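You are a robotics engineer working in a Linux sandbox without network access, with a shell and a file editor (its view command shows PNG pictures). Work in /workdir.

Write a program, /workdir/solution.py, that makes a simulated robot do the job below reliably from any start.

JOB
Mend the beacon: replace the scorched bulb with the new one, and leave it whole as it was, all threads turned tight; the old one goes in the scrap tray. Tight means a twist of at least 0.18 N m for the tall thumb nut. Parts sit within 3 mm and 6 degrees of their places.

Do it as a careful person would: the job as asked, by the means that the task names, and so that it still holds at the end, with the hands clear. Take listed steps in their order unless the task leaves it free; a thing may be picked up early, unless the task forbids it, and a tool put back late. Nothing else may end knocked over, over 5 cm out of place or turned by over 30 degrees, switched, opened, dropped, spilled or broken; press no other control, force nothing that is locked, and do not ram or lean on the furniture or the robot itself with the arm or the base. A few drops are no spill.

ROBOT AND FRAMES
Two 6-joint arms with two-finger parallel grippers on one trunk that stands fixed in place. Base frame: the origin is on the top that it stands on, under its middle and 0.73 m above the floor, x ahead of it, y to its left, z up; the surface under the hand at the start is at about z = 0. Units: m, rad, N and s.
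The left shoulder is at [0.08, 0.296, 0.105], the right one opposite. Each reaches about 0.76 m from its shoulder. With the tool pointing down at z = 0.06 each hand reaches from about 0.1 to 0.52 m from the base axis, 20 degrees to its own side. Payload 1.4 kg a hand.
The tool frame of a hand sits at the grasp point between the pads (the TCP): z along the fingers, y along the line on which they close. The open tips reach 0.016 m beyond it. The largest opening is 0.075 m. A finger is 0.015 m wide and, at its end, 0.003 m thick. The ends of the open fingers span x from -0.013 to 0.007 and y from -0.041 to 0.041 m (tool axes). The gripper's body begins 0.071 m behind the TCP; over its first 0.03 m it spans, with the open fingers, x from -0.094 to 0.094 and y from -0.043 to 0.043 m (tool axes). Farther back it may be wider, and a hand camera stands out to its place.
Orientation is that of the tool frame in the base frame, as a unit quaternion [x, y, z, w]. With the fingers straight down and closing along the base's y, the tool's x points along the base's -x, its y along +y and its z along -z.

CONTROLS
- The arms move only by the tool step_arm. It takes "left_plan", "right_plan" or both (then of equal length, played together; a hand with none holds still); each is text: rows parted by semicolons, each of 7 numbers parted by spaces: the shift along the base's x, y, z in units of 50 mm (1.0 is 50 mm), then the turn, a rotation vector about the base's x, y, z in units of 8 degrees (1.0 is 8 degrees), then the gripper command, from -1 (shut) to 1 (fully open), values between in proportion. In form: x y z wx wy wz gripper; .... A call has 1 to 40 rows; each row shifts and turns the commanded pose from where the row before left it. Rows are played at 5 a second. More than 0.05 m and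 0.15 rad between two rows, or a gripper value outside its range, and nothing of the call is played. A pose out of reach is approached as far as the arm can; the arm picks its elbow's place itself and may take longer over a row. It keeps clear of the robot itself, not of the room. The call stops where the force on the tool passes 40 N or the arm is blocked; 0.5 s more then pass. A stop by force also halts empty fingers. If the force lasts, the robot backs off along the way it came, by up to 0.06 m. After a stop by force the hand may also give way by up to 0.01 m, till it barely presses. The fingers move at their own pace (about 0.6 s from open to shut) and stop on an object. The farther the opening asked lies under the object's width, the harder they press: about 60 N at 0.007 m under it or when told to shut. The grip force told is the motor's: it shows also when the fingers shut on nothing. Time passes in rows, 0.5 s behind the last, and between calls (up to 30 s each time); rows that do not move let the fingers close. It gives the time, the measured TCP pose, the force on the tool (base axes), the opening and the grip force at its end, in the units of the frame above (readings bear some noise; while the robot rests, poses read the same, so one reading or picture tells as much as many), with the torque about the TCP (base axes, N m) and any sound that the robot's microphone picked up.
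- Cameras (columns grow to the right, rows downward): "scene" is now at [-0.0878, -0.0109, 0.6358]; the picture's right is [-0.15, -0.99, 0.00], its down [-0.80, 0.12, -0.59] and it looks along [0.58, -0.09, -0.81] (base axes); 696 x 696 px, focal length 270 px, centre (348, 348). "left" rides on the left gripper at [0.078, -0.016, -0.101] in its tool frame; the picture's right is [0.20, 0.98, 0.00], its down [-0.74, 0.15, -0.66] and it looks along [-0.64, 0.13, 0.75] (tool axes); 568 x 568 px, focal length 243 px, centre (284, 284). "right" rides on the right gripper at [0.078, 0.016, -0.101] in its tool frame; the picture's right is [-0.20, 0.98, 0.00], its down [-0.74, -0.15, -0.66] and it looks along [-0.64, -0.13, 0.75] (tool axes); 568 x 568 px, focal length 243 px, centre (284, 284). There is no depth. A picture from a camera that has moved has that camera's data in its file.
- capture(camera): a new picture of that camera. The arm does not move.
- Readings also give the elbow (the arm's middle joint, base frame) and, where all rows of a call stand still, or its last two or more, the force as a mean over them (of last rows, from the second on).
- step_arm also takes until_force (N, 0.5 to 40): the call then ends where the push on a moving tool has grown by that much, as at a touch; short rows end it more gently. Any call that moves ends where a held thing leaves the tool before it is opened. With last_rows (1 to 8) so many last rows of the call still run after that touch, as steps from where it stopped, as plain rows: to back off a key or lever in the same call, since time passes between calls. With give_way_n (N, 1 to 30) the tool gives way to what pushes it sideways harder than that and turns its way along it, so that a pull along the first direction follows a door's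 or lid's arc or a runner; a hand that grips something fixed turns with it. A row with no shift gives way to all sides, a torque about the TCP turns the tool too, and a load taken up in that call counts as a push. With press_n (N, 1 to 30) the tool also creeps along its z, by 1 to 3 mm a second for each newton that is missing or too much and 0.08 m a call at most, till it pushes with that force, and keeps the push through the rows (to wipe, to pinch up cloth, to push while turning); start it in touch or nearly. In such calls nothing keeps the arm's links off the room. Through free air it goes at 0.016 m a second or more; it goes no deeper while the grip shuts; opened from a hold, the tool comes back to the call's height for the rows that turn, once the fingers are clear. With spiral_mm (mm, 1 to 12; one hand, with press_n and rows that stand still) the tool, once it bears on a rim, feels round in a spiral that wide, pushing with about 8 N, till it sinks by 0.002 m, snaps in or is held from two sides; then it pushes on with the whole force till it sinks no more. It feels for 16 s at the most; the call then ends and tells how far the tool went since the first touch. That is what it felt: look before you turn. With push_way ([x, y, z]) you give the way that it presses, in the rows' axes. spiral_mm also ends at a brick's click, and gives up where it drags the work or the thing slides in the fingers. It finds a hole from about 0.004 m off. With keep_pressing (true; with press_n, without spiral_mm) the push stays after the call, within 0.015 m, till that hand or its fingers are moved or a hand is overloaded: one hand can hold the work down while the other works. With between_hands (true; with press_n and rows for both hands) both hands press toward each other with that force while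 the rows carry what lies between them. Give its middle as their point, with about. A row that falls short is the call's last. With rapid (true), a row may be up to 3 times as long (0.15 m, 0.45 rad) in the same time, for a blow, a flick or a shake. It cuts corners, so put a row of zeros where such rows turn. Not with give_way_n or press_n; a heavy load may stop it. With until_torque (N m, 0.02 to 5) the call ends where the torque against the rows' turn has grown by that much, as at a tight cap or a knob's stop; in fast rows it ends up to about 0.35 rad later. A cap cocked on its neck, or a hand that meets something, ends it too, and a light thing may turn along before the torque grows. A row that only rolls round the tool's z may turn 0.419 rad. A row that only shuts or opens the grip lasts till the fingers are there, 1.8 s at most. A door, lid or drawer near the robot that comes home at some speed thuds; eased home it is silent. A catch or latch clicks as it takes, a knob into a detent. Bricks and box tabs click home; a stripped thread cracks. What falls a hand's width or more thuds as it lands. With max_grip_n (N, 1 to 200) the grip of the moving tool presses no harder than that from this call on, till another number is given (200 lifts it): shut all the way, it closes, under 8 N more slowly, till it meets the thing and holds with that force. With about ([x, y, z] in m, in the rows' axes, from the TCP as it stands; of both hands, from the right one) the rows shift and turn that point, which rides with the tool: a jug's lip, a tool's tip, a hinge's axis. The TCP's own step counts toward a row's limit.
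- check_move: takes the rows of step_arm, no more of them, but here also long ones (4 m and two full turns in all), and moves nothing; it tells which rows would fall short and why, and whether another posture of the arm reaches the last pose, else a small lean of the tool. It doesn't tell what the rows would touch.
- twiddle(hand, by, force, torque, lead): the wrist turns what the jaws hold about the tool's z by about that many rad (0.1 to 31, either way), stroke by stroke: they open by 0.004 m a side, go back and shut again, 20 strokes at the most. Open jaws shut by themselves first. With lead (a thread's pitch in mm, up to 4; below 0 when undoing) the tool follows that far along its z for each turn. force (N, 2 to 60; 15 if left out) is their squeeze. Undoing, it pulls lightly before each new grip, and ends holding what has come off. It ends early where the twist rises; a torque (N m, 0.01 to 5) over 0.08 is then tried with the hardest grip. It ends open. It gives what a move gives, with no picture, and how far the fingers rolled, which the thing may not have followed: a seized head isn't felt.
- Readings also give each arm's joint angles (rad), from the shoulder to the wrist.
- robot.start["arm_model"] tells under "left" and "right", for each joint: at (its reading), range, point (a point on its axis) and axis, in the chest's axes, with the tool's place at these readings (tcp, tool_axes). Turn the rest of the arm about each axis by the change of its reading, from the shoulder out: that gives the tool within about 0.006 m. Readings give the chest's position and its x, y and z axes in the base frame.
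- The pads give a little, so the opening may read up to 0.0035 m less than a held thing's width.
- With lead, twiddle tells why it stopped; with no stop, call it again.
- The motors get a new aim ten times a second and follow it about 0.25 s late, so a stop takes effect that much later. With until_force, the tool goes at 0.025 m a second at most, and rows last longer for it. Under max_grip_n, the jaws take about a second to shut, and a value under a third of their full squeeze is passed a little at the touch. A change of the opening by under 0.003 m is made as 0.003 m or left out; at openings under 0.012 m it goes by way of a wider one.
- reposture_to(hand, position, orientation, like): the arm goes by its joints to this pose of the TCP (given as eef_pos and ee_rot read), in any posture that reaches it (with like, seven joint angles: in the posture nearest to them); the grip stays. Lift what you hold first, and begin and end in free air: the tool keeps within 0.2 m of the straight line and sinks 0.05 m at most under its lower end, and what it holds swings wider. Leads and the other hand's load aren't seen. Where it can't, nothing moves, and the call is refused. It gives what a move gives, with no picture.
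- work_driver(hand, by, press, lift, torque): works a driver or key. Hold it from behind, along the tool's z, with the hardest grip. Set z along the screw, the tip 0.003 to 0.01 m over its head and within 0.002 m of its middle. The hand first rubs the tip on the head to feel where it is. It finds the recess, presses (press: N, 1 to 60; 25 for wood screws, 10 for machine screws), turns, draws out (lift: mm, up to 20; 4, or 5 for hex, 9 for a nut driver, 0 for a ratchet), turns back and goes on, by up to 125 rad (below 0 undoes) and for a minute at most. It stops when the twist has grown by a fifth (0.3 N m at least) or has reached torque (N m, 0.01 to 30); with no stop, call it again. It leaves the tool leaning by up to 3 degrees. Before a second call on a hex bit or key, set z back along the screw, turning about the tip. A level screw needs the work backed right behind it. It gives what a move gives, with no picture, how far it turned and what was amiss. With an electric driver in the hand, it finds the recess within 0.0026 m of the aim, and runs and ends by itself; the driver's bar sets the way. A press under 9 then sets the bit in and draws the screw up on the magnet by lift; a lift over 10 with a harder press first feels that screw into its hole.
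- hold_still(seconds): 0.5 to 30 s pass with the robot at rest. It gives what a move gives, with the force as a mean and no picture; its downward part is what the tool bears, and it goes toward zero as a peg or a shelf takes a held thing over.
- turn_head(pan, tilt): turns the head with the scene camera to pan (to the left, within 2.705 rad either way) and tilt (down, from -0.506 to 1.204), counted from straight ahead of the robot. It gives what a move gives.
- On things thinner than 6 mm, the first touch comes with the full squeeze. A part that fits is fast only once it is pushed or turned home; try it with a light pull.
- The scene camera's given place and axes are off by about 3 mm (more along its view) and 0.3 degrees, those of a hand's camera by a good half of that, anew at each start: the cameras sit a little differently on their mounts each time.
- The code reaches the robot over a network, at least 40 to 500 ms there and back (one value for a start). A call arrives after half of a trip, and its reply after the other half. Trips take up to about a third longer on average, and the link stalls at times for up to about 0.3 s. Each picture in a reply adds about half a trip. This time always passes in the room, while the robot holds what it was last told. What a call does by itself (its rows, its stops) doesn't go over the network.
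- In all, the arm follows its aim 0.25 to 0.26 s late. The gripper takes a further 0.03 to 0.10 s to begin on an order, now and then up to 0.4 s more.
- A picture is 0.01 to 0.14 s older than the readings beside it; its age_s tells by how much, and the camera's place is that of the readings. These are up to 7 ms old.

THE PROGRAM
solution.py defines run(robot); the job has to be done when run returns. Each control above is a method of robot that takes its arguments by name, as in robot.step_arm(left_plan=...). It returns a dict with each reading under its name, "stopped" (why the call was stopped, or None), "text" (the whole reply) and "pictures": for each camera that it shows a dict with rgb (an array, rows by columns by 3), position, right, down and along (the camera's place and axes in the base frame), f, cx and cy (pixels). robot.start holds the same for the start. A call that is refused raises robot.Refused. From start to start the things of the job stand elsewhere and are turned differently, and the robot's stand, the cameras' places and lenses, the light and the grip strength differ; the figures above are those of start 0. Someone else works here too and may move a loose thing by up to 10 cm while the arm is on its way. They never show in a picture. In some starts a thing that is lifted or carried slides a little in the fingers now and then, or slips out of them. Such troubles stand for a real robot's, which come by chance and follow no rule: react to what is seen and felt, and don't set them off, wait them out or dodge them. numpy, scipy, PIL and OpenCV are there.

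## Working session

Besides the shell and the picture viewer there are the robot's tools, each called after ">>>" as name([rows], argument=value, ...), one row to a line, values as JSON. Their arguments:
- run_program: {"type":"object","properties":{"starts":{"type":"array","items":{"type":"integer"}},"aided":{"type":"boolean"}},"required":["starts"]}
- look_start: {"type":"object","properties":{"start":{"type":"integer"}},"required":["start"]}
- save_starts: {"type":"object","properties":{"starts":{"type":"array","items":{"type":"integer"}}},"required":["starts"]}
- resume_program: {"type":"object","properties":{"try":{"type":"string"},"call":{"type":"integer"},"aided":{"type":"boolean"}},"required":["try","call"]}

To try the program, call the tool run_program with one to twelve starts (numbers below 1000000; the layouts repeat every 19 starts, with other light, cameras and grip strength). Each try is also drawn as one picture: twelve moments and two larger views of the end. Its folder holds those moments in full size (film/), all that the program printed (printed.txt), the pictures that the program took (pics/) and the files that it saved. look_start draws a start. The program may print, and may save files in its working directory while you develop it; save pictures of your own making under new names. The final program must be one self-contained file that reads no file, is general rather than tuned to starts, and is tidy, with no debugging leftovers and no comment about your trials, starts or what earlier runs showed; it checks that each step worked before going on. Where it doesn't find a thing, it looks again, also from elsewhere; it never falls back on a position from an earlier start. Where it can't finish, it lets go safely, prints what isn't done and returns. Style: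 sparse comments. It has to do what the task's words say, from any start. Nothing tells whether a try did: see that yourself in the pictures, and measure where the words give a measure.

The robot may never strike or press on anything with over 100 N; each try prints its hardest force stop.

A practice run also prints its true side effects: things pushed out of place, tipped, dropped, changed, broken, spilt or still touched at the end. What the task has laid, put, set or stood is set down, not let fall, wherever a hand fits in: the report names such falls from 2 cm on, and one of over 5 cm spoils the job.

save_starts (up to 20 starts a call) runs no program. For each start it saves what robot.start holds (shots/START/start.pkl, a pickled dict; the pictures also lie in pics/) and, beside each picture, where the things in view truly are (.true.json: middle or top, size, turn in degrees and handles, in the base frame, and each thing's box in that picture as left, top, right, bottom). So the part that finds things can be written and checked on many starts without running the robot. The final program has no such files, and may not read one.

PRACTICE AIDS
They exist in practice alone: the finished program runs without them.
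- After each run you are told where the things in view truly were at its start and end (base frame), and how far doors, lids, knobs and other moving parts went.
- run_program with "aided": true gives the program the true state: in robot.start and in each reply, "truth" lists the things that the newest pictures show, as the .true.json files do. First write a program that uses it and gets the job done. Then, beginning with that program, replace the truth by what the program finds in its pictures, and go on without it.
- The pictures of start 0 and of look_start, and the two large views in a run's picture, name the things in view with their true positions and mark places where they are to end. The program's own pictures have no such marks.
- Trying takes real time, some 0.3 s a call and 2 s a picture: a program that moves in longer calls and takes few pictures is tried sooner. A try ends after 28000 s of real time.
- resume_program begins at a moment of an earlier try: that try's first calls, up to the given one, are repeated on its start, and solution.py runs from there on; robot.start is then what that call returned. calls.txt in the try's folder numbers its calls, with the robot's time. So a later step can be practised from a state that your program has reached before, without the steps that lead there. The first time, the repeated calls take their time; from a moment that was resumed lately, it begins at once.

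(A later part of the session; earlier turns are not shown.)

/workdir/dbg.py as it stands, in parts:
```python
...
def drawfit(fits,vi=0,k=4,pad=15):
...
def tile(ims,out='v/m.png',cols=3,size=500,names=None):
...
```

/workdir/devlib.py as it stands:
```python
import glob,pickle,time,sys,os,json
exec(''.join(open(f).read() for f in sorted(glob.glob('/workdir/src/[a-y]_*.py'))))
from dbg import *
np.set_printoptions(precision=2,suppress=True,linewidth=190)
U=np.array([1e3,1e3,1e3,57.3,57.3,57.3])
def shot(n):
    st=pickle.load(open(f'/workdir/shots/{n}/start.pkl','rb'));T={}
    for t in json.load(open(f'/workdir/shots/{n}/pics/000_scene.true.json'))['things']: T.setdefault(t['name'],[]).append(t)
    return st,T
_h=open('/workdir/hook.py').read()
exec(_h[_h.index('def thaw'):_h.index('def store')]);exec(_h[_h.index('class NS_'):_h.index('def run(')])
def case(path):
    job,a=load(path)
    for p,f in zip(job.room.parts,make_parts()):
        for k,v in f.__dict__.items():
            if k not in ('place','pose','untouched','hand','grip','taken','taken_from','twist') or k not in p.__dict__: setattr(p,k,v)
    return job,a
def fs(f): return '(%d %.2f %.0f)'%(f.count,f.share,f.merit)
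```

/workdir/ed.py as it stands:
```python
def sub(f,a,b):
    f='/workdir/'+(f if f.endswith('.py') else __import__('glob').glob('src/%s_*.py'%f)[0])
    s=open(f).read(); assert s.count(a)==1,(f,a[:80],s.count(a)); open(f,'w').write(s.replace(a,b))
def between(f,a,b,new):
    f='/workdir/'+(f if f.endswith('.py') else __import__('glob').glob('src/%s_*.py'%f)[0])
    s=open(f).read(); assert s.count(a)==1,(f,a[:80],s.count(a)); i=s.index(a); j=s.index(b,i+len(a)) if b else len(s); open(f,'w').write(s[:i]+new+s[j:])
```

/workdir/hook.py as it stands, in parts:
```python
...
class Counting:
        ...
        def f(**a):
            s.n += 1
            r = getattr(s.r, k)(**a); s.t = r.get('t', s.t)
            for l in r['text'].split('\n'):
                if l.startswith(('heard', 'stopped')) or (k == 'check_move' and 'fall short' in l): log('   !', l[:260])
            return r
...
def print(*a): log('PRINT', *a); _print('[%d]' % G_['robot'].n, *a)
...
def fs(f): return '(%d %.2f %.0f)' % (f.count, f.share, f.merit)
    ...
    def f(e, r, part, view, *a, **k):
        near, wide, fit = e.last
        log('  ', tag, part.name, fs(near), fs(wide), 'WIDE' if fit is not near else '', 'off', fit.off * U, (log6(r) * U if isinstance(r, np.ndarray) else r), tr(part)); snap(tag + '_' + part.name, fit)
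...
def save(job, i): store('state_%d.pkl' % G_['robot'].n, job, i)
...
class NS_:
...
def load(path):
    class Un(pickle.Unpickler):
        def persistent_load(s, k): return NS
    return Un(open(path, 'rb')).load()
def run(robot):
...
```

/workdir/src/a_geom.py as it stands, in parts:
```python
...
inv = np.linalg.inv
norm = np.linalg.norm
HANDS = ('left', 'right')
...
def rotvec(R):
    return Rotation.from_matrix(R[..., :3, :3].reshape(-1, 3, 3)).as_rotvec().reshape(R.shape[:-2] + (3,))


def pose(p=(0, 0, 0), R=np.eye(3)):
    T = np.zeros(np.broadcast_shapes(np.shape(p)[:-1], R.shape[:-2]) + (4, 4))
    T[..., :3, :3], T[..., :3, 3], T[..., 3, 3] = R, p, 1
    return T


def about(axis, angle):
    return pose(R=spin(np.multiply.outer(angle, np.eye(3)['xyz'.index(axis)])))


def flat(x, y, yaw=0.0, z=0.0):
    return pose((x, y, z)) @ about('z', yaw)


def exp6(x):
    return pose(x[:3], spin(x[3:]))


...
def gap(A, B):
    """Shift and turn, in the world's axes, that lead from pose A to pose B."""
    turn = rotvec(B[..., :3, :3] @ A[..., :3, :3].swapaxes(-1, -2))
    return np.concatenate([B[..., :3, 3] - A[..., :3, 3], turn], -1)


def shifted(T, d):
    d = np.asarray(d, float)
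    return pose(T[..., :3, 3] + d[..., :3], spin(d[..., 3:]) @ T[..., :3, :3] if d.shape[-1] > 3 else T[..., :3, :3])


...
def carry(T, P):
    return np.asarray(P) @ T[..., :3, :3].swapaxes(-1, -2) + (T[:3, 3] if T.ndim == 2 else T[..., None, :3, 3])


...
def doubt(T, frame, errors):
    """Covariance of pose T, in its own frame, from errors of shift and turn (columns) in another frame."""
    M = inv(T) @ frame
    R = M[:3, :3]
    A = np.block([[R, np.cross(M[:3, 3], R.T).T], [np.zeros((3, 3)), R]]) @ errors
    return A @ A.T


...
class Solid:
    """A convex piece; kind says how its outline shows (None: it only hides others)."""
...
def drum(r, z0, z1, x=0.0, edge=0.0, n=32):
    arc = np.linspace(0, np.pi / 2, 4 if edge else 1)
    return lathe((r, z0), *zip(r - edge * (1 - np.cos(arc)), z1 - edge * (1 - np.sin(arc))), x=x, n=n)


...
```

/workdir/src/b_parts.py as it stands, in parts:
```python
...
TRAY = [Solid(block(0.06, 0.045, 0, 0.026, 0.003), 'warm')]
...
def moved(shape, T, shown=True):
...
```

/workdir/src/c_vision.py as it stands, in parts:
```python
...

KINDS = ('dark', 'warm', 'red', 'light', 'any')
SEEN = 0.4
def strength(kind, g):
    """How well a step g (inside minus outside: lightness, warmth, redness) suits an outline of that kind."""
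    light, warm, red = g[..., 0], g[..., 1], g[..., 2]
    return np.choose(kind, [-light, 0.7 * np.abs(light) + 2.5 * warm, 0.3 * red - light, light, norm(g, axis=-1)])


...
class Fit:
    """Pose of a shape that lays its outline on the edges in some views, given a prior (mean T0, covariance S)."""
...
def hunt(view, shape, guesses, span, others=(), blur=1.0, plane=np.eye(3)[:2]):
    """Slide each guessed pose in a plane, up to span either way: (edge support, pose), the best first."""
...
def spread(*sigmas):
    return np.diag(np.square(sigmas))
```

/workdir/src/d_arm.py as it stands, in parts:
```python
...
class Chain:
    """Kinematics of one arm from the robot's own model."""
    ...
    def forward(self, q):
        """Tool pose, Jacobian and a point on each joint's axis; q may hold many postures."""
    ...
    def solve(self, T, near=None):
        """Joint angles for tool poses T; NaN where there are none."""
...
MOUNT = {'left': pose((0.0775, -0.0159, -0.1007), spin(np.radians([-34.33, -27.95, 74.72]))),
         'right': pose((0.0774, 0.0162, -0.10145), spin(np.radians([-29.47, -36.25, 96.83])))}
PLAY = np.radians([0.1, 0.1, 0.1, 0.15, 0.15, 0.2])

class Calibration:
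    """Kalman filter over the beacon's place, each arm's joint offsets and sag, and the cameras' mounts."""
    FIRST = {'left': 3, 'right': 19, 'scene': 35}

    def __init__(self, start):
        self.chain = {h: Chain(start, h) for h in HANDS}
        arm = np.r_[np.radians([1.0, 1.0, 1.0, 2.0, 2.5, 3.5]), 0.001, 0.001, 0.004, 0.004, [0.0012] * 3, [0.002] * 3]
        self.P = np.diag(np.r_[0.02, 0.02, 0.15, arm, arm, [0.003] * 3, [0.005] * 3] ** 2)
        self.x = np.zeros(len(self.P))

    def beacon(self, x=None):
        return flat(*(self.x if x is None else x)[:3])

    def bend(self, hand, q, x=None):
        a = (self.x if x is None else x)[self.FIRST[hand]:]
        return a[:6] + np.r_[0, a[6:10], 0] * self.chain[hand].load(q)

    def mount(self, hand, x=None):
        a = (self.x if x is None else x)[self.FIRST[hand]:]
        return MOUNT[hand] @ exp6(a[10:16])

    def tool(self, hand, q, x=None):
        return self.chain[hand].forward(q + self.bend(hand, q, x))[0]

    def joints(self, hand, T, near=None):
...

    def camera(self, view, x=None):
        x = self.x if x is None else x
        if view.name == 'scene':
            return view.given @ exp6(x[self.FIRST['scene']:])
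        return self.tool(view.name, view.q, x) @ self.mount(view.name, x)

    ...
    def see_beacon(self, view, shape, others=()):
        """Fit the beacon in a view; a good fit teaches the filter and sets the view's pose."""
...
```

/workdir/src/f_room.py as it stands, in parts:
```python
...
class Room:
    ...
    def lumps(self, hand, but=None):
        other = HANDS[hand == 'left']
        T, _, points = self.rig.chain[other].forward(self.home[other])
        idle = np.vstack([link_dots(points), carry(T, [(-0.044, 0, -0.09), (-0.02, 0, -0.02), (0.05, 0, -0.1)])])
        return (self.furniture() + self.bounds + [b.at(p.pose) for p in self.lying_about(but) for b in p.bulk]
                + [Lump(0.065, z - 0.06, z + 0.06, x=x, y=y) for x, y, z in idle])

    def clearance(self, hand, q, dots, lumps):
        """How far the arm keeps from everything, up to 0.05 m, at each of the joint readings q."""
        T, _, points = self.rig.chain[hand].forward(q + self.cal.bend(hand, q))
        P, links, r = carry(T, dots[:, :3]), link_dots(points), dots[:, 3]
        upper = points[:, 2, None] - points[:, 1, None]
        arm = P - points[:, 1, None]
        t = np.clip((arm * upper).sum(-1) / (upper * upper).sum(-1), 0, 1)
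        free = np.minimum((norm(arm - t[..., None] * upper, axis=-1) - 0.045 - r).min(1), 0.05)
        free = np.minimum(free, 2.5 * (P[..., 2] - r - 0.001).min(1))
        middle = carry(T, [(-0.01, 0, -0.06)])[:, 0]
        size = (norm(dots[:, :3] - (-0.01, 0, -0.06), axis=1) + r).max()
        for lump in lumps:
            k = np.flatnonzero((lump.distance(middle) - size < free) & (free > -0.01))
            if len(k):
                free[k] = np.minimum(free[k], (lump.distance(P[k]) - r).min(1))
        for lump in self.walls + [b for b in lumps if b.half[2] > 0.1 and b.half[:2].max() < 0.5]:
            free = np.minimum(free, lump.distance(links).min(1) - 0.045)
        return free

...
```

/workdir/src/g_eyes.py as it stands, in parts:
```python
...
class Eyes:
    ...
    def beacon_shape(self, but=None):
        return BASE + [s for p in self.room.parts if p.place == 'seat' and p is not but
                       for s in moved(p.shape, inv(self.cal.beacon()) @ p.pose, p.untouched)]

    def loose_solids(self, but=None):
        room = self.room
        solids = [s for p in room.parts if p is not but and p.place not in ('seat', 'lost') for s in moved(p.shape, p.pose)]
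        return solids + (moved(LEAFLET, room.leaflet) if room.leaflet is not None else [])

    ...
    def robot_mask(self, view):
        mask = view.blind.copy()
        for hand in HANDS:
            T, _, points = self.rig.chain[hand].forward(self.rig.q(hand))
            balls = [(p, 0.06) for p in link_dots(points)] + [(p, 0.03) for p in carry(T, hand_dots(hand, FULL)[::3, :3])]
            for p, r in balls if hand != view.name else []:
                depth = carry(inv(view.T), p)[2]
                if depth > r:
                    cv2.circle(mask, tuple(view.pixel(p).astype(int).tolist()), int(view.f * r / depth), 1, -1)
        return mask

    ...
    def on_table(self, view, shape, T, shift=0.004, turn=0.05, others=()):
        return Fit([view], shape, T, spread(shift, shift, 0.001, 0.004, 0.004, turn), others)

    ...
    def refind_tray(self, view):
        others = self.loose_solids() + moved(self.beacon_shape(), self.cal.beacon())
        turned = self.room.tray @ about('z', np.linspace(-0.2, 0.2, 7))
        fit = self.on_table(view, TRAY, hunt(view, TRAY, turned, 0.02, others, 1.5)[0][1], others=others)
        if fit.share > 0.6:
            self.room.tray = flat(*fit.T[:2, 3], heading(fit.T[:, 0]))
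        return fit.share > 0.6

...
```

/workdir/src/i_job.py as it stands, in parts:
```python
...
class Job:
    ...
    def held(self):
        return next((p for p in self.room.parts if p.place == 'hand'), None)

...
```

```bash
cd /workdir; cat > t_x.py <<'E'
from devlib import *
np.set_printoptions(precision=1)
for run in sorted(glob.glob('runs/023_*')):
    n=int(run.split('start')[1]);_,T=shot(n%19);c=T['red lens'][0]
    fl=sorted(glob.glob(run+'/state_*.pkl'),key=lambda f:int(f.split('_')[-1][:-4]))
    print(run,[np.round((case(f)[0].cal.x[:2]-c['centre'][:2])*1e3).tolist() for f in (fl[0],fl[1],fl[3],fl[7],fl[-1])])
    x=case(fl[-1])[0].cal.x
    for h,i in (('l',3),('r',19)): print('   ',h,np.degrees(x[i:i+6]),'sag',x[i+6:i+10]*1e3,'mount',x[i+10:i+16]*U)
    print('    scene',x[35:]*U,'yaw %.1f'%(np.degrees(x[2])-c['yaw']))
E
python t_x.py; cat t_cal.py | head -50
```

```text
runs/023_start20 [[1.0, -2.0], [21.0, 6.0], [21.0, 6.0], [21.0, 6.0], [21.0, 8.0]]
    l [-0.7  0.4 -0.8 -2.6  2.4 -1.4] sag [0.2 0.3 5.6 0.9] mount [-0.1  1.2 -1.9 -0.  -0.  -0. ]
    r [ 2.1  1.2 -1.8 -5.5  1.1 -1.6] sag [-0.   0.2 -3.7  0. ] mount [-0.9  1.4 -0.8 -0.1  0.   0.1]
    scene [ -4.7 -10.8   3.7   0.6  -0.4  -1. ] yaw 1.4
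runs/023_start22 [[-1.0, 4.0], [-4.0, 3.0], [-4.0, 3.0], [2.0, 6.0], [2.0, 7.0]]
    l [-2.  -0.2  0.3  1.3  1.9 -2.1] sag [0.9 0.6 7.8 2.5] mount [-0.4  0.2 -0.1 -0.  -0.1 -0. ]
    r [ 2.5 -0.1 -0.5 -4.   0.   2.7] sag [1.3 0.4 3.4 2.8] mount [ 1.2 -0.1 -1.7 -0.1 -0.   0.1]
    scene [ 0.1 -2.6 -1.1  0.4 -0.3 -1.1] yaw 2.3
runs/023_start25 [[4.0, 1.0], [2.0, 2.0], [2.0, 1.0], [3.0, 1.0], [3.0, 2.0]]
    l [-1.2  0.2 -0.4  1.2 -0.1  2.2] sag [0.1 0.8 8.4 1.7] mount [ 0.6  1.3  0.5  0.2 -0.  -0.1]
    r [ 1.1 -0.1 -0.3 -1.6  0.5 -3.1] sag [0.9 0.5 7.5 3.3] mount [ 0.1 -1.2  1.1  0.1  0.  -0.1]
    scene [ 0.2 -0.3  0.5 -0.3 -0.  -0.7] yaw 1.1
runs/023_start26 [[-2.0, 1.0], [2.0, -6.0], [1.0, -6.0], [0.0, -7.0], [0.0, -7.0]]
    l [ 2.4 -0.6 -0.1 -3.2  0.2 -0.4] sag [ 1.  -0.4  5.5  1.7] mount [-0.   1.2  0.   0.1  0.2 -0. ]
    r [-3.7  0.   0.3  3.  -2.5 -1. ] sag [2.2 0.2 6.3 1.4] mount [ 0.3 -0.6 -0.9 -0.  -0.   0. ]
    scene [ 0.8 -4.  -1.6 -0.1  0.6  1.6] yaw -2.5
runs/023_start28 [[-3.0, 1.0], [3.0, -1.0], [4.0, -1.0], [4.0, -2.0], [4.0, -2.0]]
    l [-0.3  0.8 -1.   0.3 -0.1 -0.2] sag [0.3 0.2 5.2 1. ] mount [-1.2 -0.4  2.2 -0.  -0.   0.1]
    r [ 0.5  0.4 -1.1  0.1  2.1 -3.1] sag [0.8 0.5 5.4 0.9] mount [ 0.1 -0.1  0.9  0.   0.   0.1]
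    scene [ 0.8 -4.2  1.7  0.3  0.1 -0.1] yaw 0.1
runs/023_start35 [[-4.0, 6.0], [-0.0, 6.0], [-1.0, 7.0], [-1.0, 7.0], [-1.0, 7.0]]
    l [-1.4 -0.2 -0.1  2.6  1.5 -2. ] sag [1.  0.4 9.7 0.1] mount [ 0.7  0.9  0.7  0.1 -0.1 -0.2]
    r [ 1.7 -0.  -0.5 -1.3  0.1  0. ] sag [ 0.9 -0.   7.5  0.2] mount [ 0.2  0.7 -1.6  0.1 -0.2 -0. ]
    scene [-0.3 -2.1 -1.2  0.2 -0.1 -0.5] yaw 1.9
runs/023_start36 [[-1.0, -4.0], [-2.0, 2.0], [-2.0, 2.0], [-2.0, 3.0], [-2.0, 3.0]]
    l [-1.   0.3 -0.3  1.9 -0.1 -2.5] sag [ 0.1  0.3  3.1 -0.3] mount [-1.3 -0.7 -1.4  0.1  0.  -0. ]
    r [ 1.3  0.1 -0.6  0.1  1.5 -1.4] sag [0.3 0.8 6.2 2.7] mount [ 0.1  0.8 -0.1  0.2  0.   0. ]
    scene [-1.8 -0.1 -6.2  0.  -0.2 -0.6] yaw 0.9
runs/023_start37 [[5.0, 3.0], [17.0, -4.0], [17.0, -5.0], [16.0, -4.0], [16.0, -4.0]]
    l [ 1.4 -1.5  0.  -4.2  1.3  2.3] sag [ 2.1 -0.6  6.3  7.9] mount [ 1.3 -1.   0.1  0.1 -0.1 -0.1]
    r [-1.4 -1.4  0.8 -2.3  0.2  2.9] sag [ 2.3 -0.7 10.1  4.3] mount [-0.8  0.7  0.3  0.1 -0.   0. ]
    scene [ 0.2 -9.3 -0.1  0.1  0.2  0.7] yaw -0.8
import glob,pickle,time
exec(''.join(open(f).read() for f in sorted(glob.glob('src/[a-d]_*.py'))))
from dbg import *
np.set_printoptions(precision=2,suppress=True,linewidth=170)
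lgd=pickle.load(open('runs/003_start2/log.pkl','rb'));cal=Calibration(lgd['start']);cal.x[:3]=.243,.006,-1.55
cal.P[:3,:3]=spread(.004,.004,.03)
shape=BASE+moved(NUT,pose((STUD,0,.035)))+moved(NUT,pose((-STUD,0,.035)))+moved(GUARD,pose((0,0,.032)))+moved(LENS[:1],pose((0,0,.028)))
for i,e in enumerate(lgd['log'][:32]):
    t=time.time();h=e['cam'];r=e['r'];v=View(e['pic']);v.name=h;v.last_row=372
    v.q=cal.chain[h].solve(pose(r[h+'_eef_pos'],Rotation.from_quat(r[h+'_ee_rot']).as_matrix()),np.array(r[h+'_joint angles'])[[0,1,3,4,5,6]])
    v.T=cal.camera(v)
    if i%16<2: f=cal.see_fingers(v,.075);print('fingers',f.count,f.share,cal.mount(h)[:3,3]*1e3)
    v.own=[(s,inv(cal.mount(h))) for s in fingers(.075)]
    pre=cal.tool(h,v.q);f=cal.see_beacon(v,shape);now=v.T@inv(cal.mount(h))
ims=[]
for e in lgd['log'][32:34]:
    r=e['r'];Q={h:cal.chain[h].solve(pose(r[h+'_eef_pos'],Rotation.from_quat(r[h+'_ee_rot']).as_matrix()),np.array(r[h+'_joint angles'])[[0,1,3,4,5,6]]) for h in HANDS}
    v=View(e['pic']);v.name='left';v.q=Q['left'];v.T=cal.camera(v);T=cal.tool('right',Q['right']);w=r['right_gripper_width']
    print(carry(inv(T),v.T[:3,3]),w)
    xs,zs=np.meshgrid(np.arange(-130,110,.3),np.arange(-170,30,.3))
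    uv=v.pixel(carry(T,np.dstack([xs,0*xs+w*500+3,zs])*1e-3)).astype(np.float32)
    im=(255*(cv2.remap(v.rgb,uv[...,0],uv[...,1],cv2.INTER_CUBIC)/255.)**.5).astype(np.uint8)
    for x in range(-120,110,20):
        for z in range(-160,30,20): cv2.circle(im,(int((x+130)/.3),int((z+170)/.3)),2,(255,0,0) if x*z else (255,255,0),-1)
    ims.append(im)
cv2.imwrite('v/m.png',np.hstack(ims)[...,::-1])
```

```bash
cd /workdir; cat > k0.py <<'E'
from devlib import *
for run in sys.argv[1:]:
    out=[]
    for f in sorted(glob.glob(run+'/cases/*_beacon.pkl')):
        job,a=case(f);v=a[0]
        if v.name=='scene':continue
        B=job.cal.beacon();v0=job.cal.camera(v);fit=job.cal.see_beacon(*a)
        if fit.ok and fit.count>100:
            v.T=v0;g=Fit([v],a[1],fit.T,spread(.004,.004,.004,.03,.03,.03),a[2],reaches=(2,2))
            out.append(dict(n=int(f.split('/')[-1][:4]),hand=v.name,q=v.q,seen=inv(v0)@g.T,info=g.info,count=g.count,held=bool(job.held())))
    st=job.cal.chain
    pickle.dump((out,{h:c.__dict__ for h,c in st.items()},job.cal.x),open('state/k_%s.pkl'%run.split('/')[-1],'wb'));print(run,len(out),flush=True)
E
export OMP_NUM_THREADS=1; python k0.py runs/023_start{20,22,25,26} & python k0.py runs/023_start{28,35,36,37}; wait
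```

```text
runs/023_start20 67
runs/023_start28 35
runs/023_start35 60
runs/023_start22 71
runs/023_start36 58
runs/023_start25 61
runs/023_start37 61
runs/023_start26 59
```

```bash
cd /workdir; cat > k1.py <<'E'
from devlib import *
from scipy.optimize import least_squares
np.set_printoptions(precision=1)
d2r=np.radians
def load_(n):
    out,ch,x=pickle.load(open('state/k_023_start%d.pkl'%n,'rb'));C={}
    for h in ch: C[h]=Chain.__new__(Chain);C[h].__dict__.update(ch[h])
    c=shot(n%19)[1]['red lens'][0];return out,C,flat(*c['centre'][:2],d2r(c['yaw']))
G=dict(j=d2r([1,1,1,2,2.5,3.5]),sag=[.001,.001,.004,.004],mnt=[.0012]*3+[.002]*3,base=[.005]*3+[.01]*3,basep=[.005]*3,tool=[.003]*3+[.03]*3,link=[.003]*2,gain=[.02]*6,play=d2r([1]*4))
def model(ch,h,q,P):
    L=ch.load(q);b=P.get('j',0)+0*q
    if 'sag' in P:b=b+np.r_[0,P['sag'],0]*L
    if 'play' in P:b=b+np.r_[0,P['play'],0]*np.tanh(L/.05)
    if 'gain' in P:b=b+P['gain']*(q-(0,.2,1.7,1,1.57,0))
    T,J,pts=ch.forward(q+b)
    if 'link' in P:
        for i in (0,1):
            d=pts[:,2+i]-pts[:,1+i];T=shifted(T,P['link'][i]*d/norm(d,axis=1)[:,None])
    if 'base' in P:F=pose((*ch.foot,0));T=F@exp6(P['base'])@inv(F)@T
    if 'basep' in P:T=shifted(T,P['basep'])
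    if 'tool' in P:T=T@exp6(P['tool'])
    return T@MOUNT[h]@exp6(P['mnt'])
def fit(D,ch,h,B,keys):
    q=np.array([d['q'] for d in D]);seen=np.array([d['seen'] for d in D]);sig=np.concatenate([G[k] for k in keys])
    W=[]
    for d in D:
        T,J,_=ch.forward(d['q']);S=inv(d['info']+np.eye(6))*2+spread(2e-4,2e-4,2e-4,1e-3,1e-3,1e-3)+doubt(B,pose(T[:3,3]),J*PLAY);W.append(np.linalg.cholesky(inv(S)).T)
    W=np.array(W)
    def unp(z):
        P={};i=0;z=z*sig
        for k in keys:P[k]=z[i:i+len(G[k])];i+=len(G[k])
        return P
    def err(z):
        E=inv(B)@model(ch,h,q,unp(z))@seen;return np.c_[E[:,:3,3],rotvec(E)]
    r=least_squares(lambda z:np.r_[(W@err(z)[...,None]).ravel(),z],np.zeros(len(sig)),loss='soft_l1',f_scale=2)
    return r.cost*2/len(D),unp(r.x),err(r.x)
if __name__=='__main__':
  sets=[['j','sag','mnt']+e for e in ([],['basep'],['base'],['tool'],['link'],['gain'],['play'],['base','tool','link','gain','play'])]
  print([s[3:] for s in sets])
  for n in (20,22,25,26,28,35,36,37):
    out,C,B=load_(n)
    for h in HANDS:
        D=[d for d in out if d['hand']==h]
        if len(D)<6: continue
        R=[fit(D,C[h],h,B,k) for k in sets];P=R[0][1]
        print(n,h[0],len(D),np.array([r[0] for r in R]),'j',np.degrees(P['j']),'sag',P['sag']*1e3,'rms',np.sqrt((R[0][2]**2).mean(0))*U)
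E
python k1.py
```

```text
[[], ['basep'], ['base'], ['tool'], ['link'], ['gain'], ['play'], ['base', 'tool', 'link', 'gain', 'play']]
20 l 45 [15.8  4.6  2.6 15.5 15.4 14.1 15.1  2.1] j [ 2.5 -2.3  1.1 -2.5  2.2  0.3] sag [ 3.3 -0.9  7.3 21.9] rms [1.5 1.2 1.3 0.6 0.4 0.3]
20 r 22 [39.8  6.   3.6 39.  38.7 35.3 37.9  2.9] j [ 4.2 -5.5  3.8 -6.6  1.2  1.9] sag [ 7.  -0.3  6.8  2. ] rms [4.7 4.8 2.1 0.6 0.8 0.4]
22 l 61 [8.8 4.6 3.4 8.7 8.1 7.5 8.6 2.9] j [-0.5  1.6 -1.7  1.9  2.  -3. ] sag [-1.7  0.8  5.7 -3. ] rms [1.9 1.7 0.8 0.3 0.4 0.2]
22 r 10 [13.7  5.2  4.8 11.6 12.6 11.  13.1  3.1] j [ 2.3 -2.6  1.  -3.9  0.4  4.8] sag [ 3.9 -0.1 -0.5  0.6] rms [1.4 1.7 1.  0.4 0.7 0.3]
25 l 29 [5.1 4.2 3.5 4.9 5.  4.6 4.7 2.9] j [-0.8  0.  -0.5  1.4 -0.1  1.5] sag [ 0.4  0.9 10.5  4.7] rms [1.2 1.1 0.7 0.5 0.3 0.3]
25 r 32 [10.7  5.5  3.1 10.4 10.7  9.8 10.4  2.4] j [ 1.4 -1.8  0.3 -1.4  0.6 -2. ] sag [3.1 0.7 8.6 8.8] rms [0.7 1.1 1.3 0.4 0.4 0.3]
26 l 29 [12.9  2.5  2.4 11.7 12.7 11.2 12.   1.8] j [ 1.8 -2.6  0.6 -2.8 -0.   1.5] sag [ 3.4 -0.7  8.4  8.2] rms [1.8 2.5 1.4 0.4 0.3 0.3]
26 r 30 [12.9  5.2  3.6 12.6 11.7 12.5 12.7  2.9] j [-3.   1.7 -0.8  3.3 -2.4 -2.6] sag [-0.1 -0.3 -6.1  3.7] rms [2.8 2.  1.6 0.3 0.3 0.3]
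28 l 25 [4.  3.3 2.5 3.7 4.  3.8 4.  2.1] j [ 0.2 -0.3 -0.3  0.3 -0.1  0.1] sag [ 1.5 -0.3  8.7  0.5] rms [0.5 0.8 0.8 0.2 0.2 0.2]
28 r 10 [3.7 2.2 1.8 2.9 3.4 3.2 3.7 1.2] j [ 1.2  0.3 -0.5 -0.3  2.3 -2.1] sag [ 0.5  0.2  2.  -0. ] rms [0.6 1.4 0.6 0.2 0.2 0.1]
35 l 34 [14.3  4.   3.9 13.8 12.1 11.9 13.5  3.5] j [-0.7  2.2 -2.1  2.6  1.6 -3.2] sag [-1.9  2.7 -0.3  0.8] rms [2.4 1.6 1.3 0.4 0.4 0.2]
35 r 26 [9.3 4.4 4.1 8.8 7.8 8.2 9.1 3.3] j [ 0.9 -2.2  1.1 -1.7  0.   1.1] sag [ 3.1 -0.1  6.7  1.2] rms [1.4 1.4 0.7 0.4 0.5 0.3]
36 l 29 [7.1 3.4 3.1 6.5 4.9 4.7 7.  2.6] j [-0.8  1.6 -1.   1.9 -0.1 -3.1] sag [-0.8  0.1 -0.2 -1.2] rms [2.1 1.1 0.9 0.3 0.2 0.3]
36 r 29 [4.6 3.6 2.9 4.4 4.6 4.3 4.4 2.3] j [ 0.8 -0.3 -0.6  0.3  1.5 -1. ] sag [0.8 0.4 8.4 4.5] rms [0.6 0.8 0.9 0.3 0.2 0.2]
37 l 35 [21.4  4.1  4.  21.2 19.2 18.4 20.9  3.6] j [ 3.1 -6.5  3.9 -5.1  1.3  4.7] sag [ 8.5 -1.   5.7  3.6] rms [3.  2.5 0.6 0.4 0.7 0.3]
37 r 26 [14.4  5.   3.6 13.9 13.3 11.4 13.3  3.3] j [ 1.2 -3.5  1.8 -2.2  0.2  4.4] sag [ 5.  -0.5 11.8 13.7] rms [1.6 2.2 1.3 0.4 0.4 0.4]
```

```bash
cd /workdir; cat > k2.py <<'E'
from k1 import *
G['base']=[.012]*3+[.015]*3;G['j']=d2r([1.5,1.5,1.5,2.5,2.5,3.5]);A=[]
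for n in (20,22,25,26,28,35,36,37):
    out,C,B=load_(n)
    for h in HANDS:
        D=[d for d in out if d['hand']==h]
        c,P,E=fit(D,C[h],h,B,['j','sag','mnt','base']);q=np.array([d['q'] for d in D])
        T=model(C[h],h,q,P)@inv(MOUNT[h]@exp6(P['mnt']));g=gap(C[h].forward(q)[0],T)*U
        print(n,h[0],'%.1f'%c,'j',np.degrees(P['j']),'sag',P['sag']*1e3,'base',P['base']*U,'tcp',g.mean(0)[:3],'rms',np.sqrt((E**2).mean(0))*U);A.append(np.r_[np.degrees(P['j']),P['sag']*1e3,P['base']*U,g.mean(0)[:3]])
A=np.array(A);print('mean',A.mean(0));print('sd',A.std(0));np.save('state/A.npy',A)
E
python k2.py
```

```text
20 l 2.5 j [ 0.3 -0.4 -0.  -2.8  1.6 -1.5] sag [0.9 0.3 5.3 5.4] base [-10.8  -2.3  -0.1   0.6  -0.7  -0.1] tcp [ -3.  -10.3  -0.2] rms [0.6 0.6 0.4 0.3 0.2 0.2]
20 r 2.9 j [-0.1  0.9 -0.3 -6.7  0.3 -2.2] sag [0.7 0.2 1.6 3.2] base [-27.9   1.9   4.4  -0.2  -0.9  -0. ] tcp [-10.2  22.1   0.4] rms [0.7 0.8 0.4 0.2 0.2 0.2]
22 l 3.3 j [ 0.3  0.4  0.2  1.3  1.3 -2.1] sag [ 0.7 -0.1 11.4  3.8] base [ 8.7 -1.9 -0.8 -0.1 -0.8 -0.1] tcp [ 6.3  5.9 -1.9] rms [0.6 0.7 0.7 0.3 0.3 0.2]
22 r 3.8 j [-0.4  0.5 -0.8 -4.3 -0.7  2.3] sag [0.6 0.2 3.3 1.1] base [-20.2  -3.7   1.1  -0.3  -0.5  -0.1] tcp [-14.8  16.9   0.4] rms [0.9 0.6 0.6 0.1 0.2 0.3]
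25 l 3.5 j [-0.2 -0.6 -0.5  1.9 -0.5  2.1] sag [0.7 0.  5.5 1. ] base [ 3.9  3.3 -3.4  0.6 -0.1  0.1] tcp [-0.7  5.9 -1.6] rms [0.8 0.7 0.5 0.4 0.3 0.2]
25 r 3.0 j [-0.1 -0.1 -0.1 -1.6 -0.2 -3.2] sag [ 0.8 -0.   5.   3.8] base [-6.3  1.3 -0.8 -0.4 -0.7 -0. ] tcp [-2.8  5.9 -1. ] rms [0.6 0.6 0.4 0.2 0.3 0.2]
26 l 2.2 j [-0.1 -0.5 -0.4 -3.1  0.1 -0.2] sag [ 0.8 -0.1  4.3 -0.3] base [-14.8  -0.9  -0.3   0.1  -0.1   0. ] tcp [ -7.2 -13.1   2.7] rms [0.5 0.7 0.6 0.2 0.2 0.2]
26 r 3.3 j [-1.1  0.6  0.2  2.9 -3.3 -1.2] sag [0.8 0.4 5.2 3.5] base [13.3 -3.1  0.3 -0.4 -0.8 -0.3] tcp [  4.5 -13.   -5.6] rms [0.8 0.5 0.6 0.2 0.2 0.2]
28 l 2.4 j [-0.2  0.4 -0.8  0.5 -0.7 -0.2] sag [0.5 0.  3.4 0.5] base [-0.7  1.6 -2.5  0.3 -0.6  0.1] tcp [-1.8 -0.3 -1.8] rms [0.6 0.7 0.5 0.2 0.1 0.2]
28 r 1.7 j [ 0.2  0.6 -0.3 -0.5  1.8 -2.9] sag [0.4 0.2 3.2 0.2] base [-2.   2.2  1.  -0.  -0.6  0.1] tcp [ 1.6  1.6 -0.7] rms [0.5 0.5 0.3 0.1 0.1 0.1]
35 l 3.8 j [ 0.5 -0.6 -0.3  3.   1.4 -1.8] sag [1.1 0.2 7.3 2.2] base [12.  -0.7 -2.7  0.2 -0.  -0.2] tcp [ 6.9  8.9 -1.7] rms [0.9 0.9 0.9 0.3 0.3 0.2]
35 r 3.9 j [-0.3 -0.   0.  -2.2 -0.4 -0. ] sag [0.6 0.1 9.2 1.5] base [-9.2 -2.7  4.6 -0.5 -0.2 -0.1] tcp [-3.9  4.4  1.7] rms [0.7 0.6 0.4 0.3 0.2 0.3]
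36 l 3.0 j [-0.2  0.1  0.   1.9 -0.5 -2.6] sag [0.6 0.2 2.5 0.8] base [ 8.4 -0.5 -0.8  0.1 -0.5  0.1] tcp [ 4.3  7.3 -2.5] rms [0.7 0.8 0.6 0.3 0.2 0.2]
36 r 2.8 j [ 0.2 -0.3 -0.6  0.3  1.1 -1.4] sag [0.7 0.2 5.7 3.1] base [-0.9  0.7 -2.  -0.4 -0.3  0.1] tcp [0.1 0.  0. ] rms [0.7 0.7 0.4 0.3 0.2 0.2]
37 l 3.7 j [ 0.5 -0.4 -0.7 -4.4  1.3  2.3] sag [ 0.8 -0.2  3.5  2.9] base [-21.6   5.    1.3   0.    0.1  -0.2] tcp [ -9.  -12.4   3.7] rms [0.6 0.8 0.5 0.3 0.3 0.2]
37 r 3.5 j [-0.2  0.5 -0.4 -2.2 -0.5  3.2] sag [0.4 0.3 3.1 1. ] base [-9.  -4.7 -0.7 -0.1 -0.9 -0.1] tcp [-6.4  4.7 -0.2] rms [0.6 0.8 0.5 0.2 0.2 0.3]
mean [-0.   0.1 -0.3 -1.   0.1 -0.6  0.7  0.1  5.   2.1 -4.8 -0.3 -0.1 -0.  -0.5 -0.1 -2.3  2.2 -0.5]
sd [ 0.4  0.5  0.3  2.8  1.2  2.   0.2  0.2  2.5  1.6 12.   2.6  2.2  0.3  0.3  0.1  6.   9.9  2.1]
```

```bash
cd /workdir; cat > k3.py <<'E'
from k1 import *
A=np.load('state/A.npy');i=0
for n in (20,22,25,26,28,35,36,37):
    out,C,B=load_(n)
    for h in HANDS:
        print(n,h[0],'foot',C[h].points[0]*1e3,'p1',C[h].points[1]*1e3,'base',A[i,10:13],'sum',C[h].points[1]*1e3+A[i,10:13],'j4 %.1f'%A[i,3],'axis0',C[h].axes[0]*57.3);i+=1
E
python k3.py
```

```text
20 l foot [ 59.8 299.9  64.1] p1 [ 79.8 299.8 105. ] base [-10.8  -2.3  -0.1] sum [ 69.  297.5 104.9] j4 -2.8 axis0 [  0.    0.  -57.3]
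20 r foot [  59.8 -300.1   64.1] p1 [  79.8 -300.   105. ] base [-27.9   1.9   4.4] sum [  51.9 -298.1  109.4] j4 -6.7 axis0 [ 0.   0.  57.3]
22 l foot [ 59.8 299.9  64.3] p1 [ 79.5 296.4 105.2] base [ 8.7 -1.9 -0.8] sum [ 88.2 294.5 104.4] j4 1.3 axis0 [  0.    0.  -57.3]
22 r foot [  59.8 -300.1   64.3] p1 [  79.4 -296.2  105.2] base [-20.2  -3.7   1.1] sum [  59.2 -299.9  106.3] j4 -4.3 axis0 [ 0.   0.  57.3]
25 l foot [ 60.  300.2  64. ] p1 [ 79.6 296.  104.9] base [ 3.9  3.3 -3.4] sum [ 83.5 299.3 101.5] j4 1.9 axis0 [  0.    0.  -57.3]
25 r foot [  60.  -299.8   64. ] p1 [  80.  -299.7  104.9] base [-6.3  1.3 -0.8] sum [  73.7 -298.4  104.1] j4 -1.6 axis0 [ 0.   0.  57.3]
26 l foot [ 60.  300.1  64.1] p1 [ 80.  299.9 105. ] base [-14.8  -0.9  -0.3] sum [ 65.2 299.  104.7] j4 -3.1 axis0 [  0.    0.  -57.3]
26 r foot [  60.  -299.9   64.1] p1 [  80.  -299.7  105. ] base [13.3 -3.1  0.3] sum [  93.3 -302.8  105.3] j4 2.9 axis0 [ 0.   0.  57.3]
28 l foot [ 60.1 300.1  64.1] p1 [ 80.1 299.9 105. ] base [-0.7  1.6 -2.5] sum [ 79.4 301.5 102.5] j4 0.5 axis0 [  0.    0.  -57.3]
28 r foot [  60.1 -299.9   64.1] p1 [  80.1 -299.7  105. ] base [-2.   2.2  1. ] sum [  78.1 -297.5  106. ] j4 -0.5 axis0 [ 0.   0.  57.3]
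35 l foot [ 59.8 300.1  64.1] p1 [ 79.8 299.9 105. ] base [12.  -0.7 -2.7] sum [ 91.8 299.2 102.3] j4 3.0 axis0 [  0.    0.  -57.3]
35 r foot [  59.8 -299.9   64.1] p1 [  79.8 -299.7  105. ] base [-9.2 -2.7  4.6] sum [  70.6 -302.4  109.6] j4 -2.2 axis0 [ 0.   0.  57.3]
36 l foot [ 59.9 300.1  64.2] p1 [ 79.9 299.9 105.1] base [ 8.4 -0.5 -0.8] sum [ 88.3 299.4 104.3] j4 1.9 axis0 [  0.    0.  -57.3]
36 r foot [  59.9 -299.9   64.2] p1 [  79.9 -299.8  105.1] base [-0.9  0.7 -2. ] sum [  79.  -299.1  103.1] j4 0.3 axis0 [ 0.   0.  57.3]
37 l foot [ 60.  300.   64.2] p1 [ 80.  299.8 105.1] base [-21.6   5.    1.3] sum [ 58.4 304.8 106.4] j4 -4.4 axis0 [  0.    0.  -57.3]
37 r foot [  60.  -300.    64.2] p1 [  80.  -299.8  105.1] base [-9.  -4.7 -0.7] sum [  71.  -304.5  104.4] j4 -2.2 axis0 [ 0.   0.  57.3]
```

```bash
cd /workdir; python - <<'E'
from ed import *
between('d',"class Calibration:","    def beacon(self, x=None):",
'''class Calibration:
    """Kalman filter over the beacon's place, each arm's joint offsets, sag and footing, and the cameras' mounts."""
    FIRST = {'left': 3, 'right': 25, 'scene': 47}

    def __init__(self, start):
        self.chain = {h: Chain(start, h) for h in HANDS}
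        arm = np.r_[np.radians([0.7, 0.7, 0.7, 3.0, 2.0, 3.0]), 0.0006, 0.0006, 0.003, 0.0025,
                    [0.0012] * 3, [0.002] * 3, [0.0035] * 3, 0.007, 0.009, 0.004]
        root = np.diag(np.r_[0.02, 0.02, 0.15, arm, arm, [0.003] * 3, [0.005] * 3])
        self.x = np.zeros(len(root))
        for i in (self.FIRST[h] for h in HANDS):
            # What a wrist offset adds to the reach is made up for at the foot.
            root[i + 16, i + 3] = 0.25 * root[i + 3, i + 3]
            self.x[i + 6:i + 10] = 0.0007, 0.0001, 0.005, 0.002
        self.P = root @ root.T

''')
between('d',"    def tool(self, hand, q, x=None):","    def camera(self",
'''    def footing(self, hand, x=None):
        a, foot = (self.x if x is None else x)[self.FIRST[hand]:], pose((*self.chain[hand].foot, 0))
        return foot @ exp6(a[16:22]) @ inv(foot)

    def arm(self, hand, q, x=None):
        """True tool pose and joint points at the joint readings q."""
        (T, _, points), F = self.chain[hand].forward(q + self.bend(hand, q, x)), self.footing(hand, x)
        return F @ T, carry(F, points)

    def tool(self, hand, q, x=None):
        return self.arm(hand, q, x)[0]

    def joints(self, hand, T, near=None):
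        """Joint readings at which the tool truly is at T."""
        q = self.chain[hand].solve(inv(self.footing(hand)) @ T, None if near is None else near + self.bend(hand, near))
        return q - self.bend(hand, q - self.x[self.FIRST[hand]:][:6])

''')
sub('f',"T, _, points = self.rig.chain[hand].forward(q + self.cal.bend(hand, q))","T, points = self.cal.arm(hand, q)")
sub('f',"T, _, points = self.rig.chain[other].forward(self.home[other])","T, points = self.cal.arm(other, self.home[other])")
sub('g',"T, _, points = self.rig.chain[hand].forward(self.rig.q(hand))","T, points = self.cal.arm(hand, self.rig.q(hand))")
sub('hook.py',"    return Un(open(path, 'rb')).load()","""    job, what = Un(open(path, 'rb')).load(); c = job.cal
    if len(c.x) == 41:
        at = [19] * 6 + [35] * 6; c.x = np.insert(c.x, at, 0); c.P = np.insert(np.insert(c.P, at, 0, 0), at, 0, 1)
    return job, what""")
E
cat > t_x.py <<'E'
from devlib import *
ims=[];nm=[]
for f in sorted(glob.glob('runs/02[23]_*/cases/*refind_tray.pkl')):
    job,(v,)=case(f);e=job.eyes;others = e.loose_solids() + moved(e.beacon_shape(), e.cal.beacon())
    turned = e.room.tray @ about('z', np.linspace(-0.2, 0.2, 7))
    s,T=hunt(v, TRAY, turned, 0.02, others, 1.5)[0];fit = e.on_table(v, TRAY, T, others=others)
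    print(f[5:],round(s,2),fs(fit),gap(e.room.tray,fit.T)*U)
    if fit.share<.6 and len(ims)<6 and f[:16] not in nm: ims.append(drawfit(fit,k=2,pad=25));nm.append(f[:16])
tile(ims,cols=3,size=520,names=nm)
E
python t_x.py
```

```text
022_start13/cases/0292_refind_tray.pkl 0.88 (142 0.63 90) [ 3.73  0.52 -1.54  0.01  0.16  1.05]
022_start5/cases/0264_refind_tray.pkl 0.9 (101 0.44 55) [-5.44 -4.58 -1.42 -0.02  0.09 -1.01]
022_start5/cases/0287_refind_tray.pkl 0.85 (84 0.36 28) [ 0.23 -1.9   1.18 -0.03 -0.13  3.73]
022_start5/cases/0310_refind_tray.pkl 0.85 (181 0.74 111) [-2.21 -4.95 -2.03 -0.09  0.39  0.  ]
022_start8/cases/0248_refind_tray.pkl 0.89 (125 0.63 81) [ 6.7   1.86 -1.12  0.    0.06  0.67]
023_start20/cases/0192_refind_tray.pkl 0.65 (112 0.62 68) [24.58 13.22 -2.18  0.1   0.11  4.71]
023_start20/cases/0194_refind_tray.pkl 0.89 (201 0.96 149) [ 0.06 -0.64 -3.11 -0.21 -0.26 -1.53]
023_start22/cases/0182_refind_tray.pkl 0.89 (178 0.79 122) [ 0.56  8.66 -0.08 -0.04 -0.09  1.95]
023_start25/cases/0197_refind_tray.pkl 0.87 (138 0.64 90) [ 2.34  0.41 -2.69 -0.03  0.09  1.25]
023_start26/cases/0190_refind_tray.pkl 0.89 (139 0.62 89) [-11.82 -12.66  -0.86   0.01   0.18  -1.99]
023_start26/cases/0192_refind_tray.pkl 0.88 (107 0.53 64) [ 4.78  1.64 -0.55  0.02  0.02 -0.19]
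023_start26/cases/0196_refind_tray.pkl 0.9 (122 0.57 77) [-4.33 -4.94 -1.12  0.03  0.03 -0.69]
023_start26/cases/0200_refind_tray.pkl 0.89 (117 0.55 72) [-7.39 -0.72 -0.84  0.01  0.11 -0.42]
023_start26/cases/0222_refind_tray.pkl 0.85 (107 0.42 53) [-6.43 -0.28 -0.19  0.02 -0.03 -0.55]
023_start26/cases/0226_refind_tray.pkl 0.86 (185 0.71 124) [-8.69 -5.65 -2.86  0.16  0.34 -0.72]
023_start28/cases/0167_refind_tray.pkl 0.88 (121 0.60 74) [ 6.58 -3.62 -1.13 -0.02  0.14  0.24]
023_start28/cases/0171_refind_tray.pkl 0.87 (128 0.64 85) [ 3.66 -0.37 -1.94 -0.02  0.02  3.89]
023_start35/cases/0186_refind_tray.pkl 0.88 (127 0.64 82) [ 8.16 -3.27 -1.5  -0.01  0.12  1.57]
023_start36/cases/0194_refind_tray.pkl 0.89 (104 0.49 53) [ 2.76  4.37 -1.93  0.08 -0.06 -0.92]
023_start36/cases/0198_refind_tray.pkl 0.89 (124 0.58 74) [ 1.65 -1.61  1.09 -0.07  0.17  0.61]
023_start36/cases/0202_refind_tray.pkl 0.89 (133 0.61 77) [-0.87 -0.98 -2.25 -0.03  0.2  -1.17]
023_start37/cases/0191_refind_tray.pkl 0.87 (111 0.59 66) [ 10.66 -11.58   0.47  -0.03   0.09   0.29]
023_start37/cases/0195_refind_tray.pkl 0.88 (112 0.55 68) [ 2.39 -3.86 -1.98 -0.11  0.11  0.08]
023_start37/cases/0199_refind_tray.pkl 0.89 (115 0.56 69) [ 3.01 -3.41  1.13  0.03  0.   -0.11]
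023_start37/cases/0203_refind_tray.pkl 0.89 (114 0.56 71) [ 3.35 -2.89  0.74  0.03 -0.03 -0.18]
023_start37/cases/0225_refind_tray.pkl 0.85 (169 0.70 115) [-2.2  -3.71 -1.65  0.1   0.37 -0.38]
```

View /workdir/v/m.png

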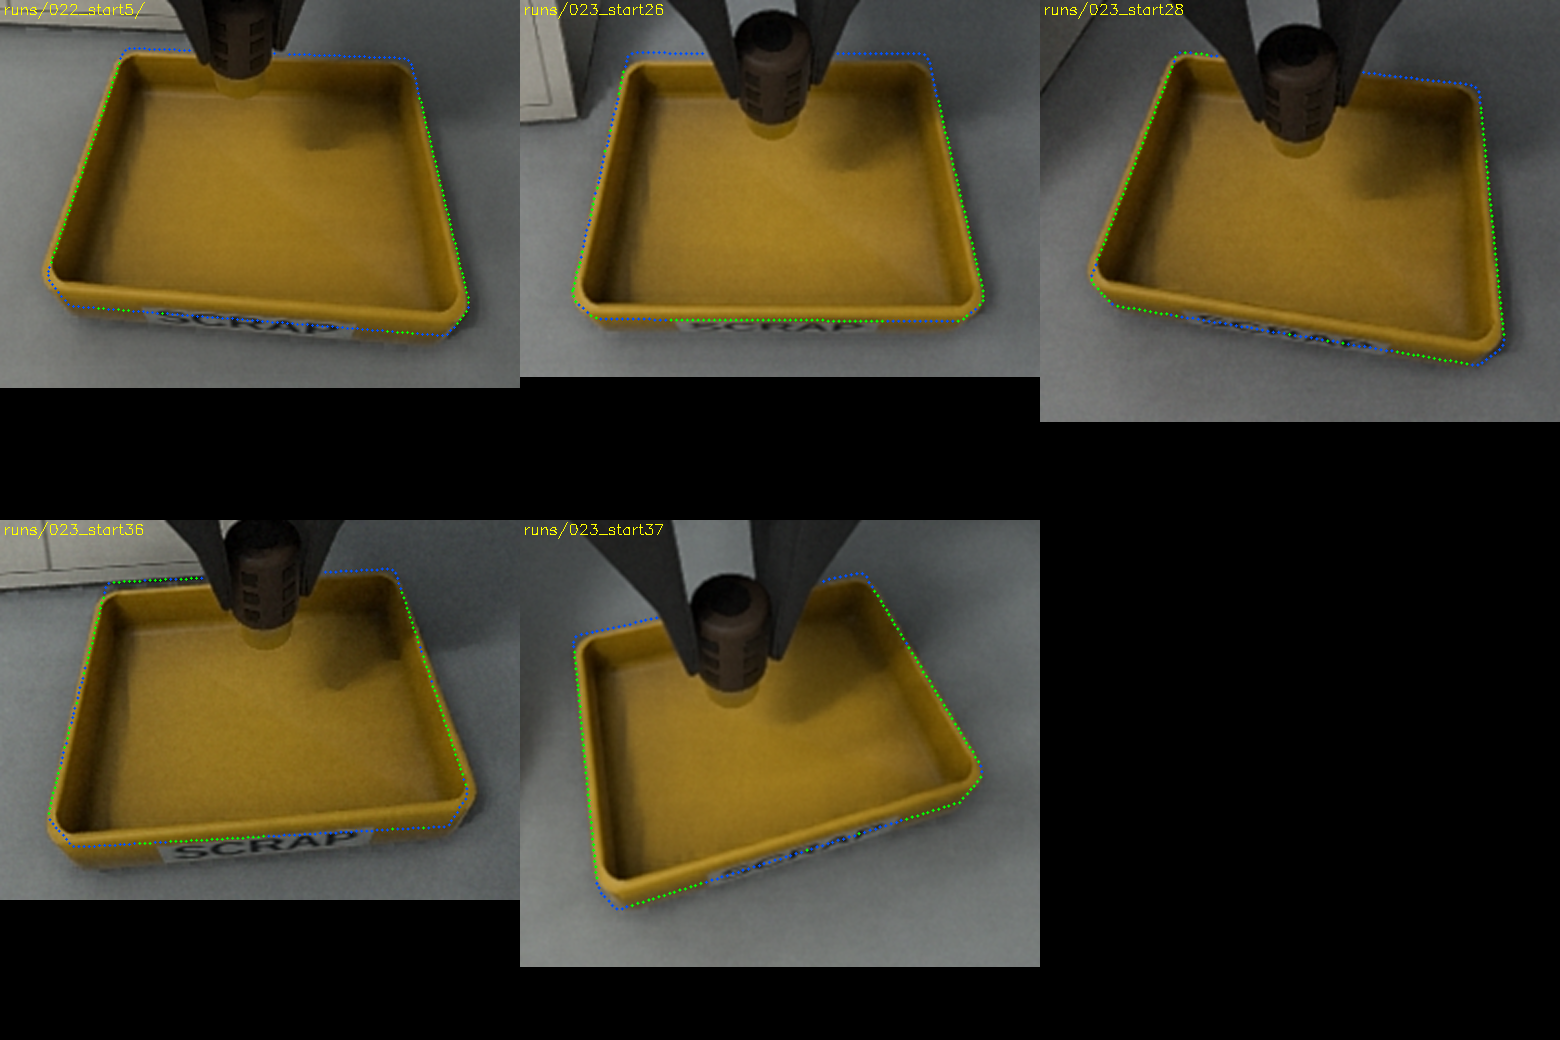

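```bash
cd /workdir; python - <<'E'
from ed import *
sub('c',"KINDS = ('dark', 'warm', 'red', 'light', 'any')","KINDS = ('dark', 'warm', 'red', 'yellow', 'light', 'any')")
sub('c',"0.3 * red - light, light,","0.3 * red - light, 0.5 * warm, light,")
E
cat > t_x.py <<'E'
from devlib import *
from scipy.optimize import minimize
def tray(hx,hy,h,r,e): return [Solid(np.vstack([drum(r,0,h,i*(hx-r),e,16)+(0,j*(hy-r),0) for i in(-1,1) for j in(-1,1)]),'yellow')]
D=[]
for f in sorted(glob.glob('runs/02[23]_*/cases/*refind_tray.pkl'))[::2]:
    job,(v,)=case(f);e=job.eyes;others = moved(job.old.shape,job.old.pose)
    turned = e.room.tray @ about('z', np.linspace(-0.2, 0.2, 7));sh=tray(.06,.045,.026,.007,.002)
    s,T=hunt(v, sh, turned, 0.02, others, 1.5)[0];fit = Fit([v],sh,T,spread(.004,.004,.002,.01,.01,.05),others,reaches=(6,4,3,2));D.append((v,fit.T,others,e.room.tray))
def ev(p,show=0):
    sh=tray(*np.array(p)*1e-3);F=[Fit([v],sh,pose(T[:3,3]*(1,1,0),T[:3,:3]),spread(.004,.004,.0015,.008,.008,.05),o,reaches=(4,3,2)) for v,T,o,_ in D]
    if show: print([fs(f) for f in F],np.mean([f.T[2,3] for f in F]))
    return -np.mean([f.merit for f in F])
p=np.array([60,45,26,7,2.])
best=ev(p,1)
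for st in (2,1,.5):
  for i in range(5):
    for s in (-1,1):
        while True:
            q=p.copy();q[i]+=s*st
            if q[4]<.4 or q[4]>=q[3]-.4:break
            c=ev(q)
            if c<best-.2:best,p=c,q
            else:break
  print(p,best)
ev(p,1)
E
python t_x.py
```

```text
['(106 0.49 57)', '(150 0.64 91)', '(120 0.62 76)', '(116 0.56 63)', '(128 0.61 80)', '(82 0.64 54)', '(99 0.48 57)', '(169 0.67 104)', '(104 0.53 61)', '(125 0.59 76)', '(117 0.56 67)', '(123 0.63 81)', '(113 0.66 71)'] -0.0024834082196079775
[60. 43. 20.  7.  2.] -95.16277254757539
[60. 44. 20.  7.  2.] -95.82715840988256
[60.5 44.  20.   7.   2. ] -98.83284446096793
['(134 0.61 83)', '(148 0.64 86)', '(140 0.73 96)', '(184 0.91 132)', '(156 0.73 102)', '(138 0.70 97)', '(161 0.78 115)', '(148 0.60 88)', '(145 0.74 101)', '(132 0.62 77)', '(160 0.78 104)', '(148 0.75 105)', '(144 0.73 100)'] 0.0015279750263923594
```

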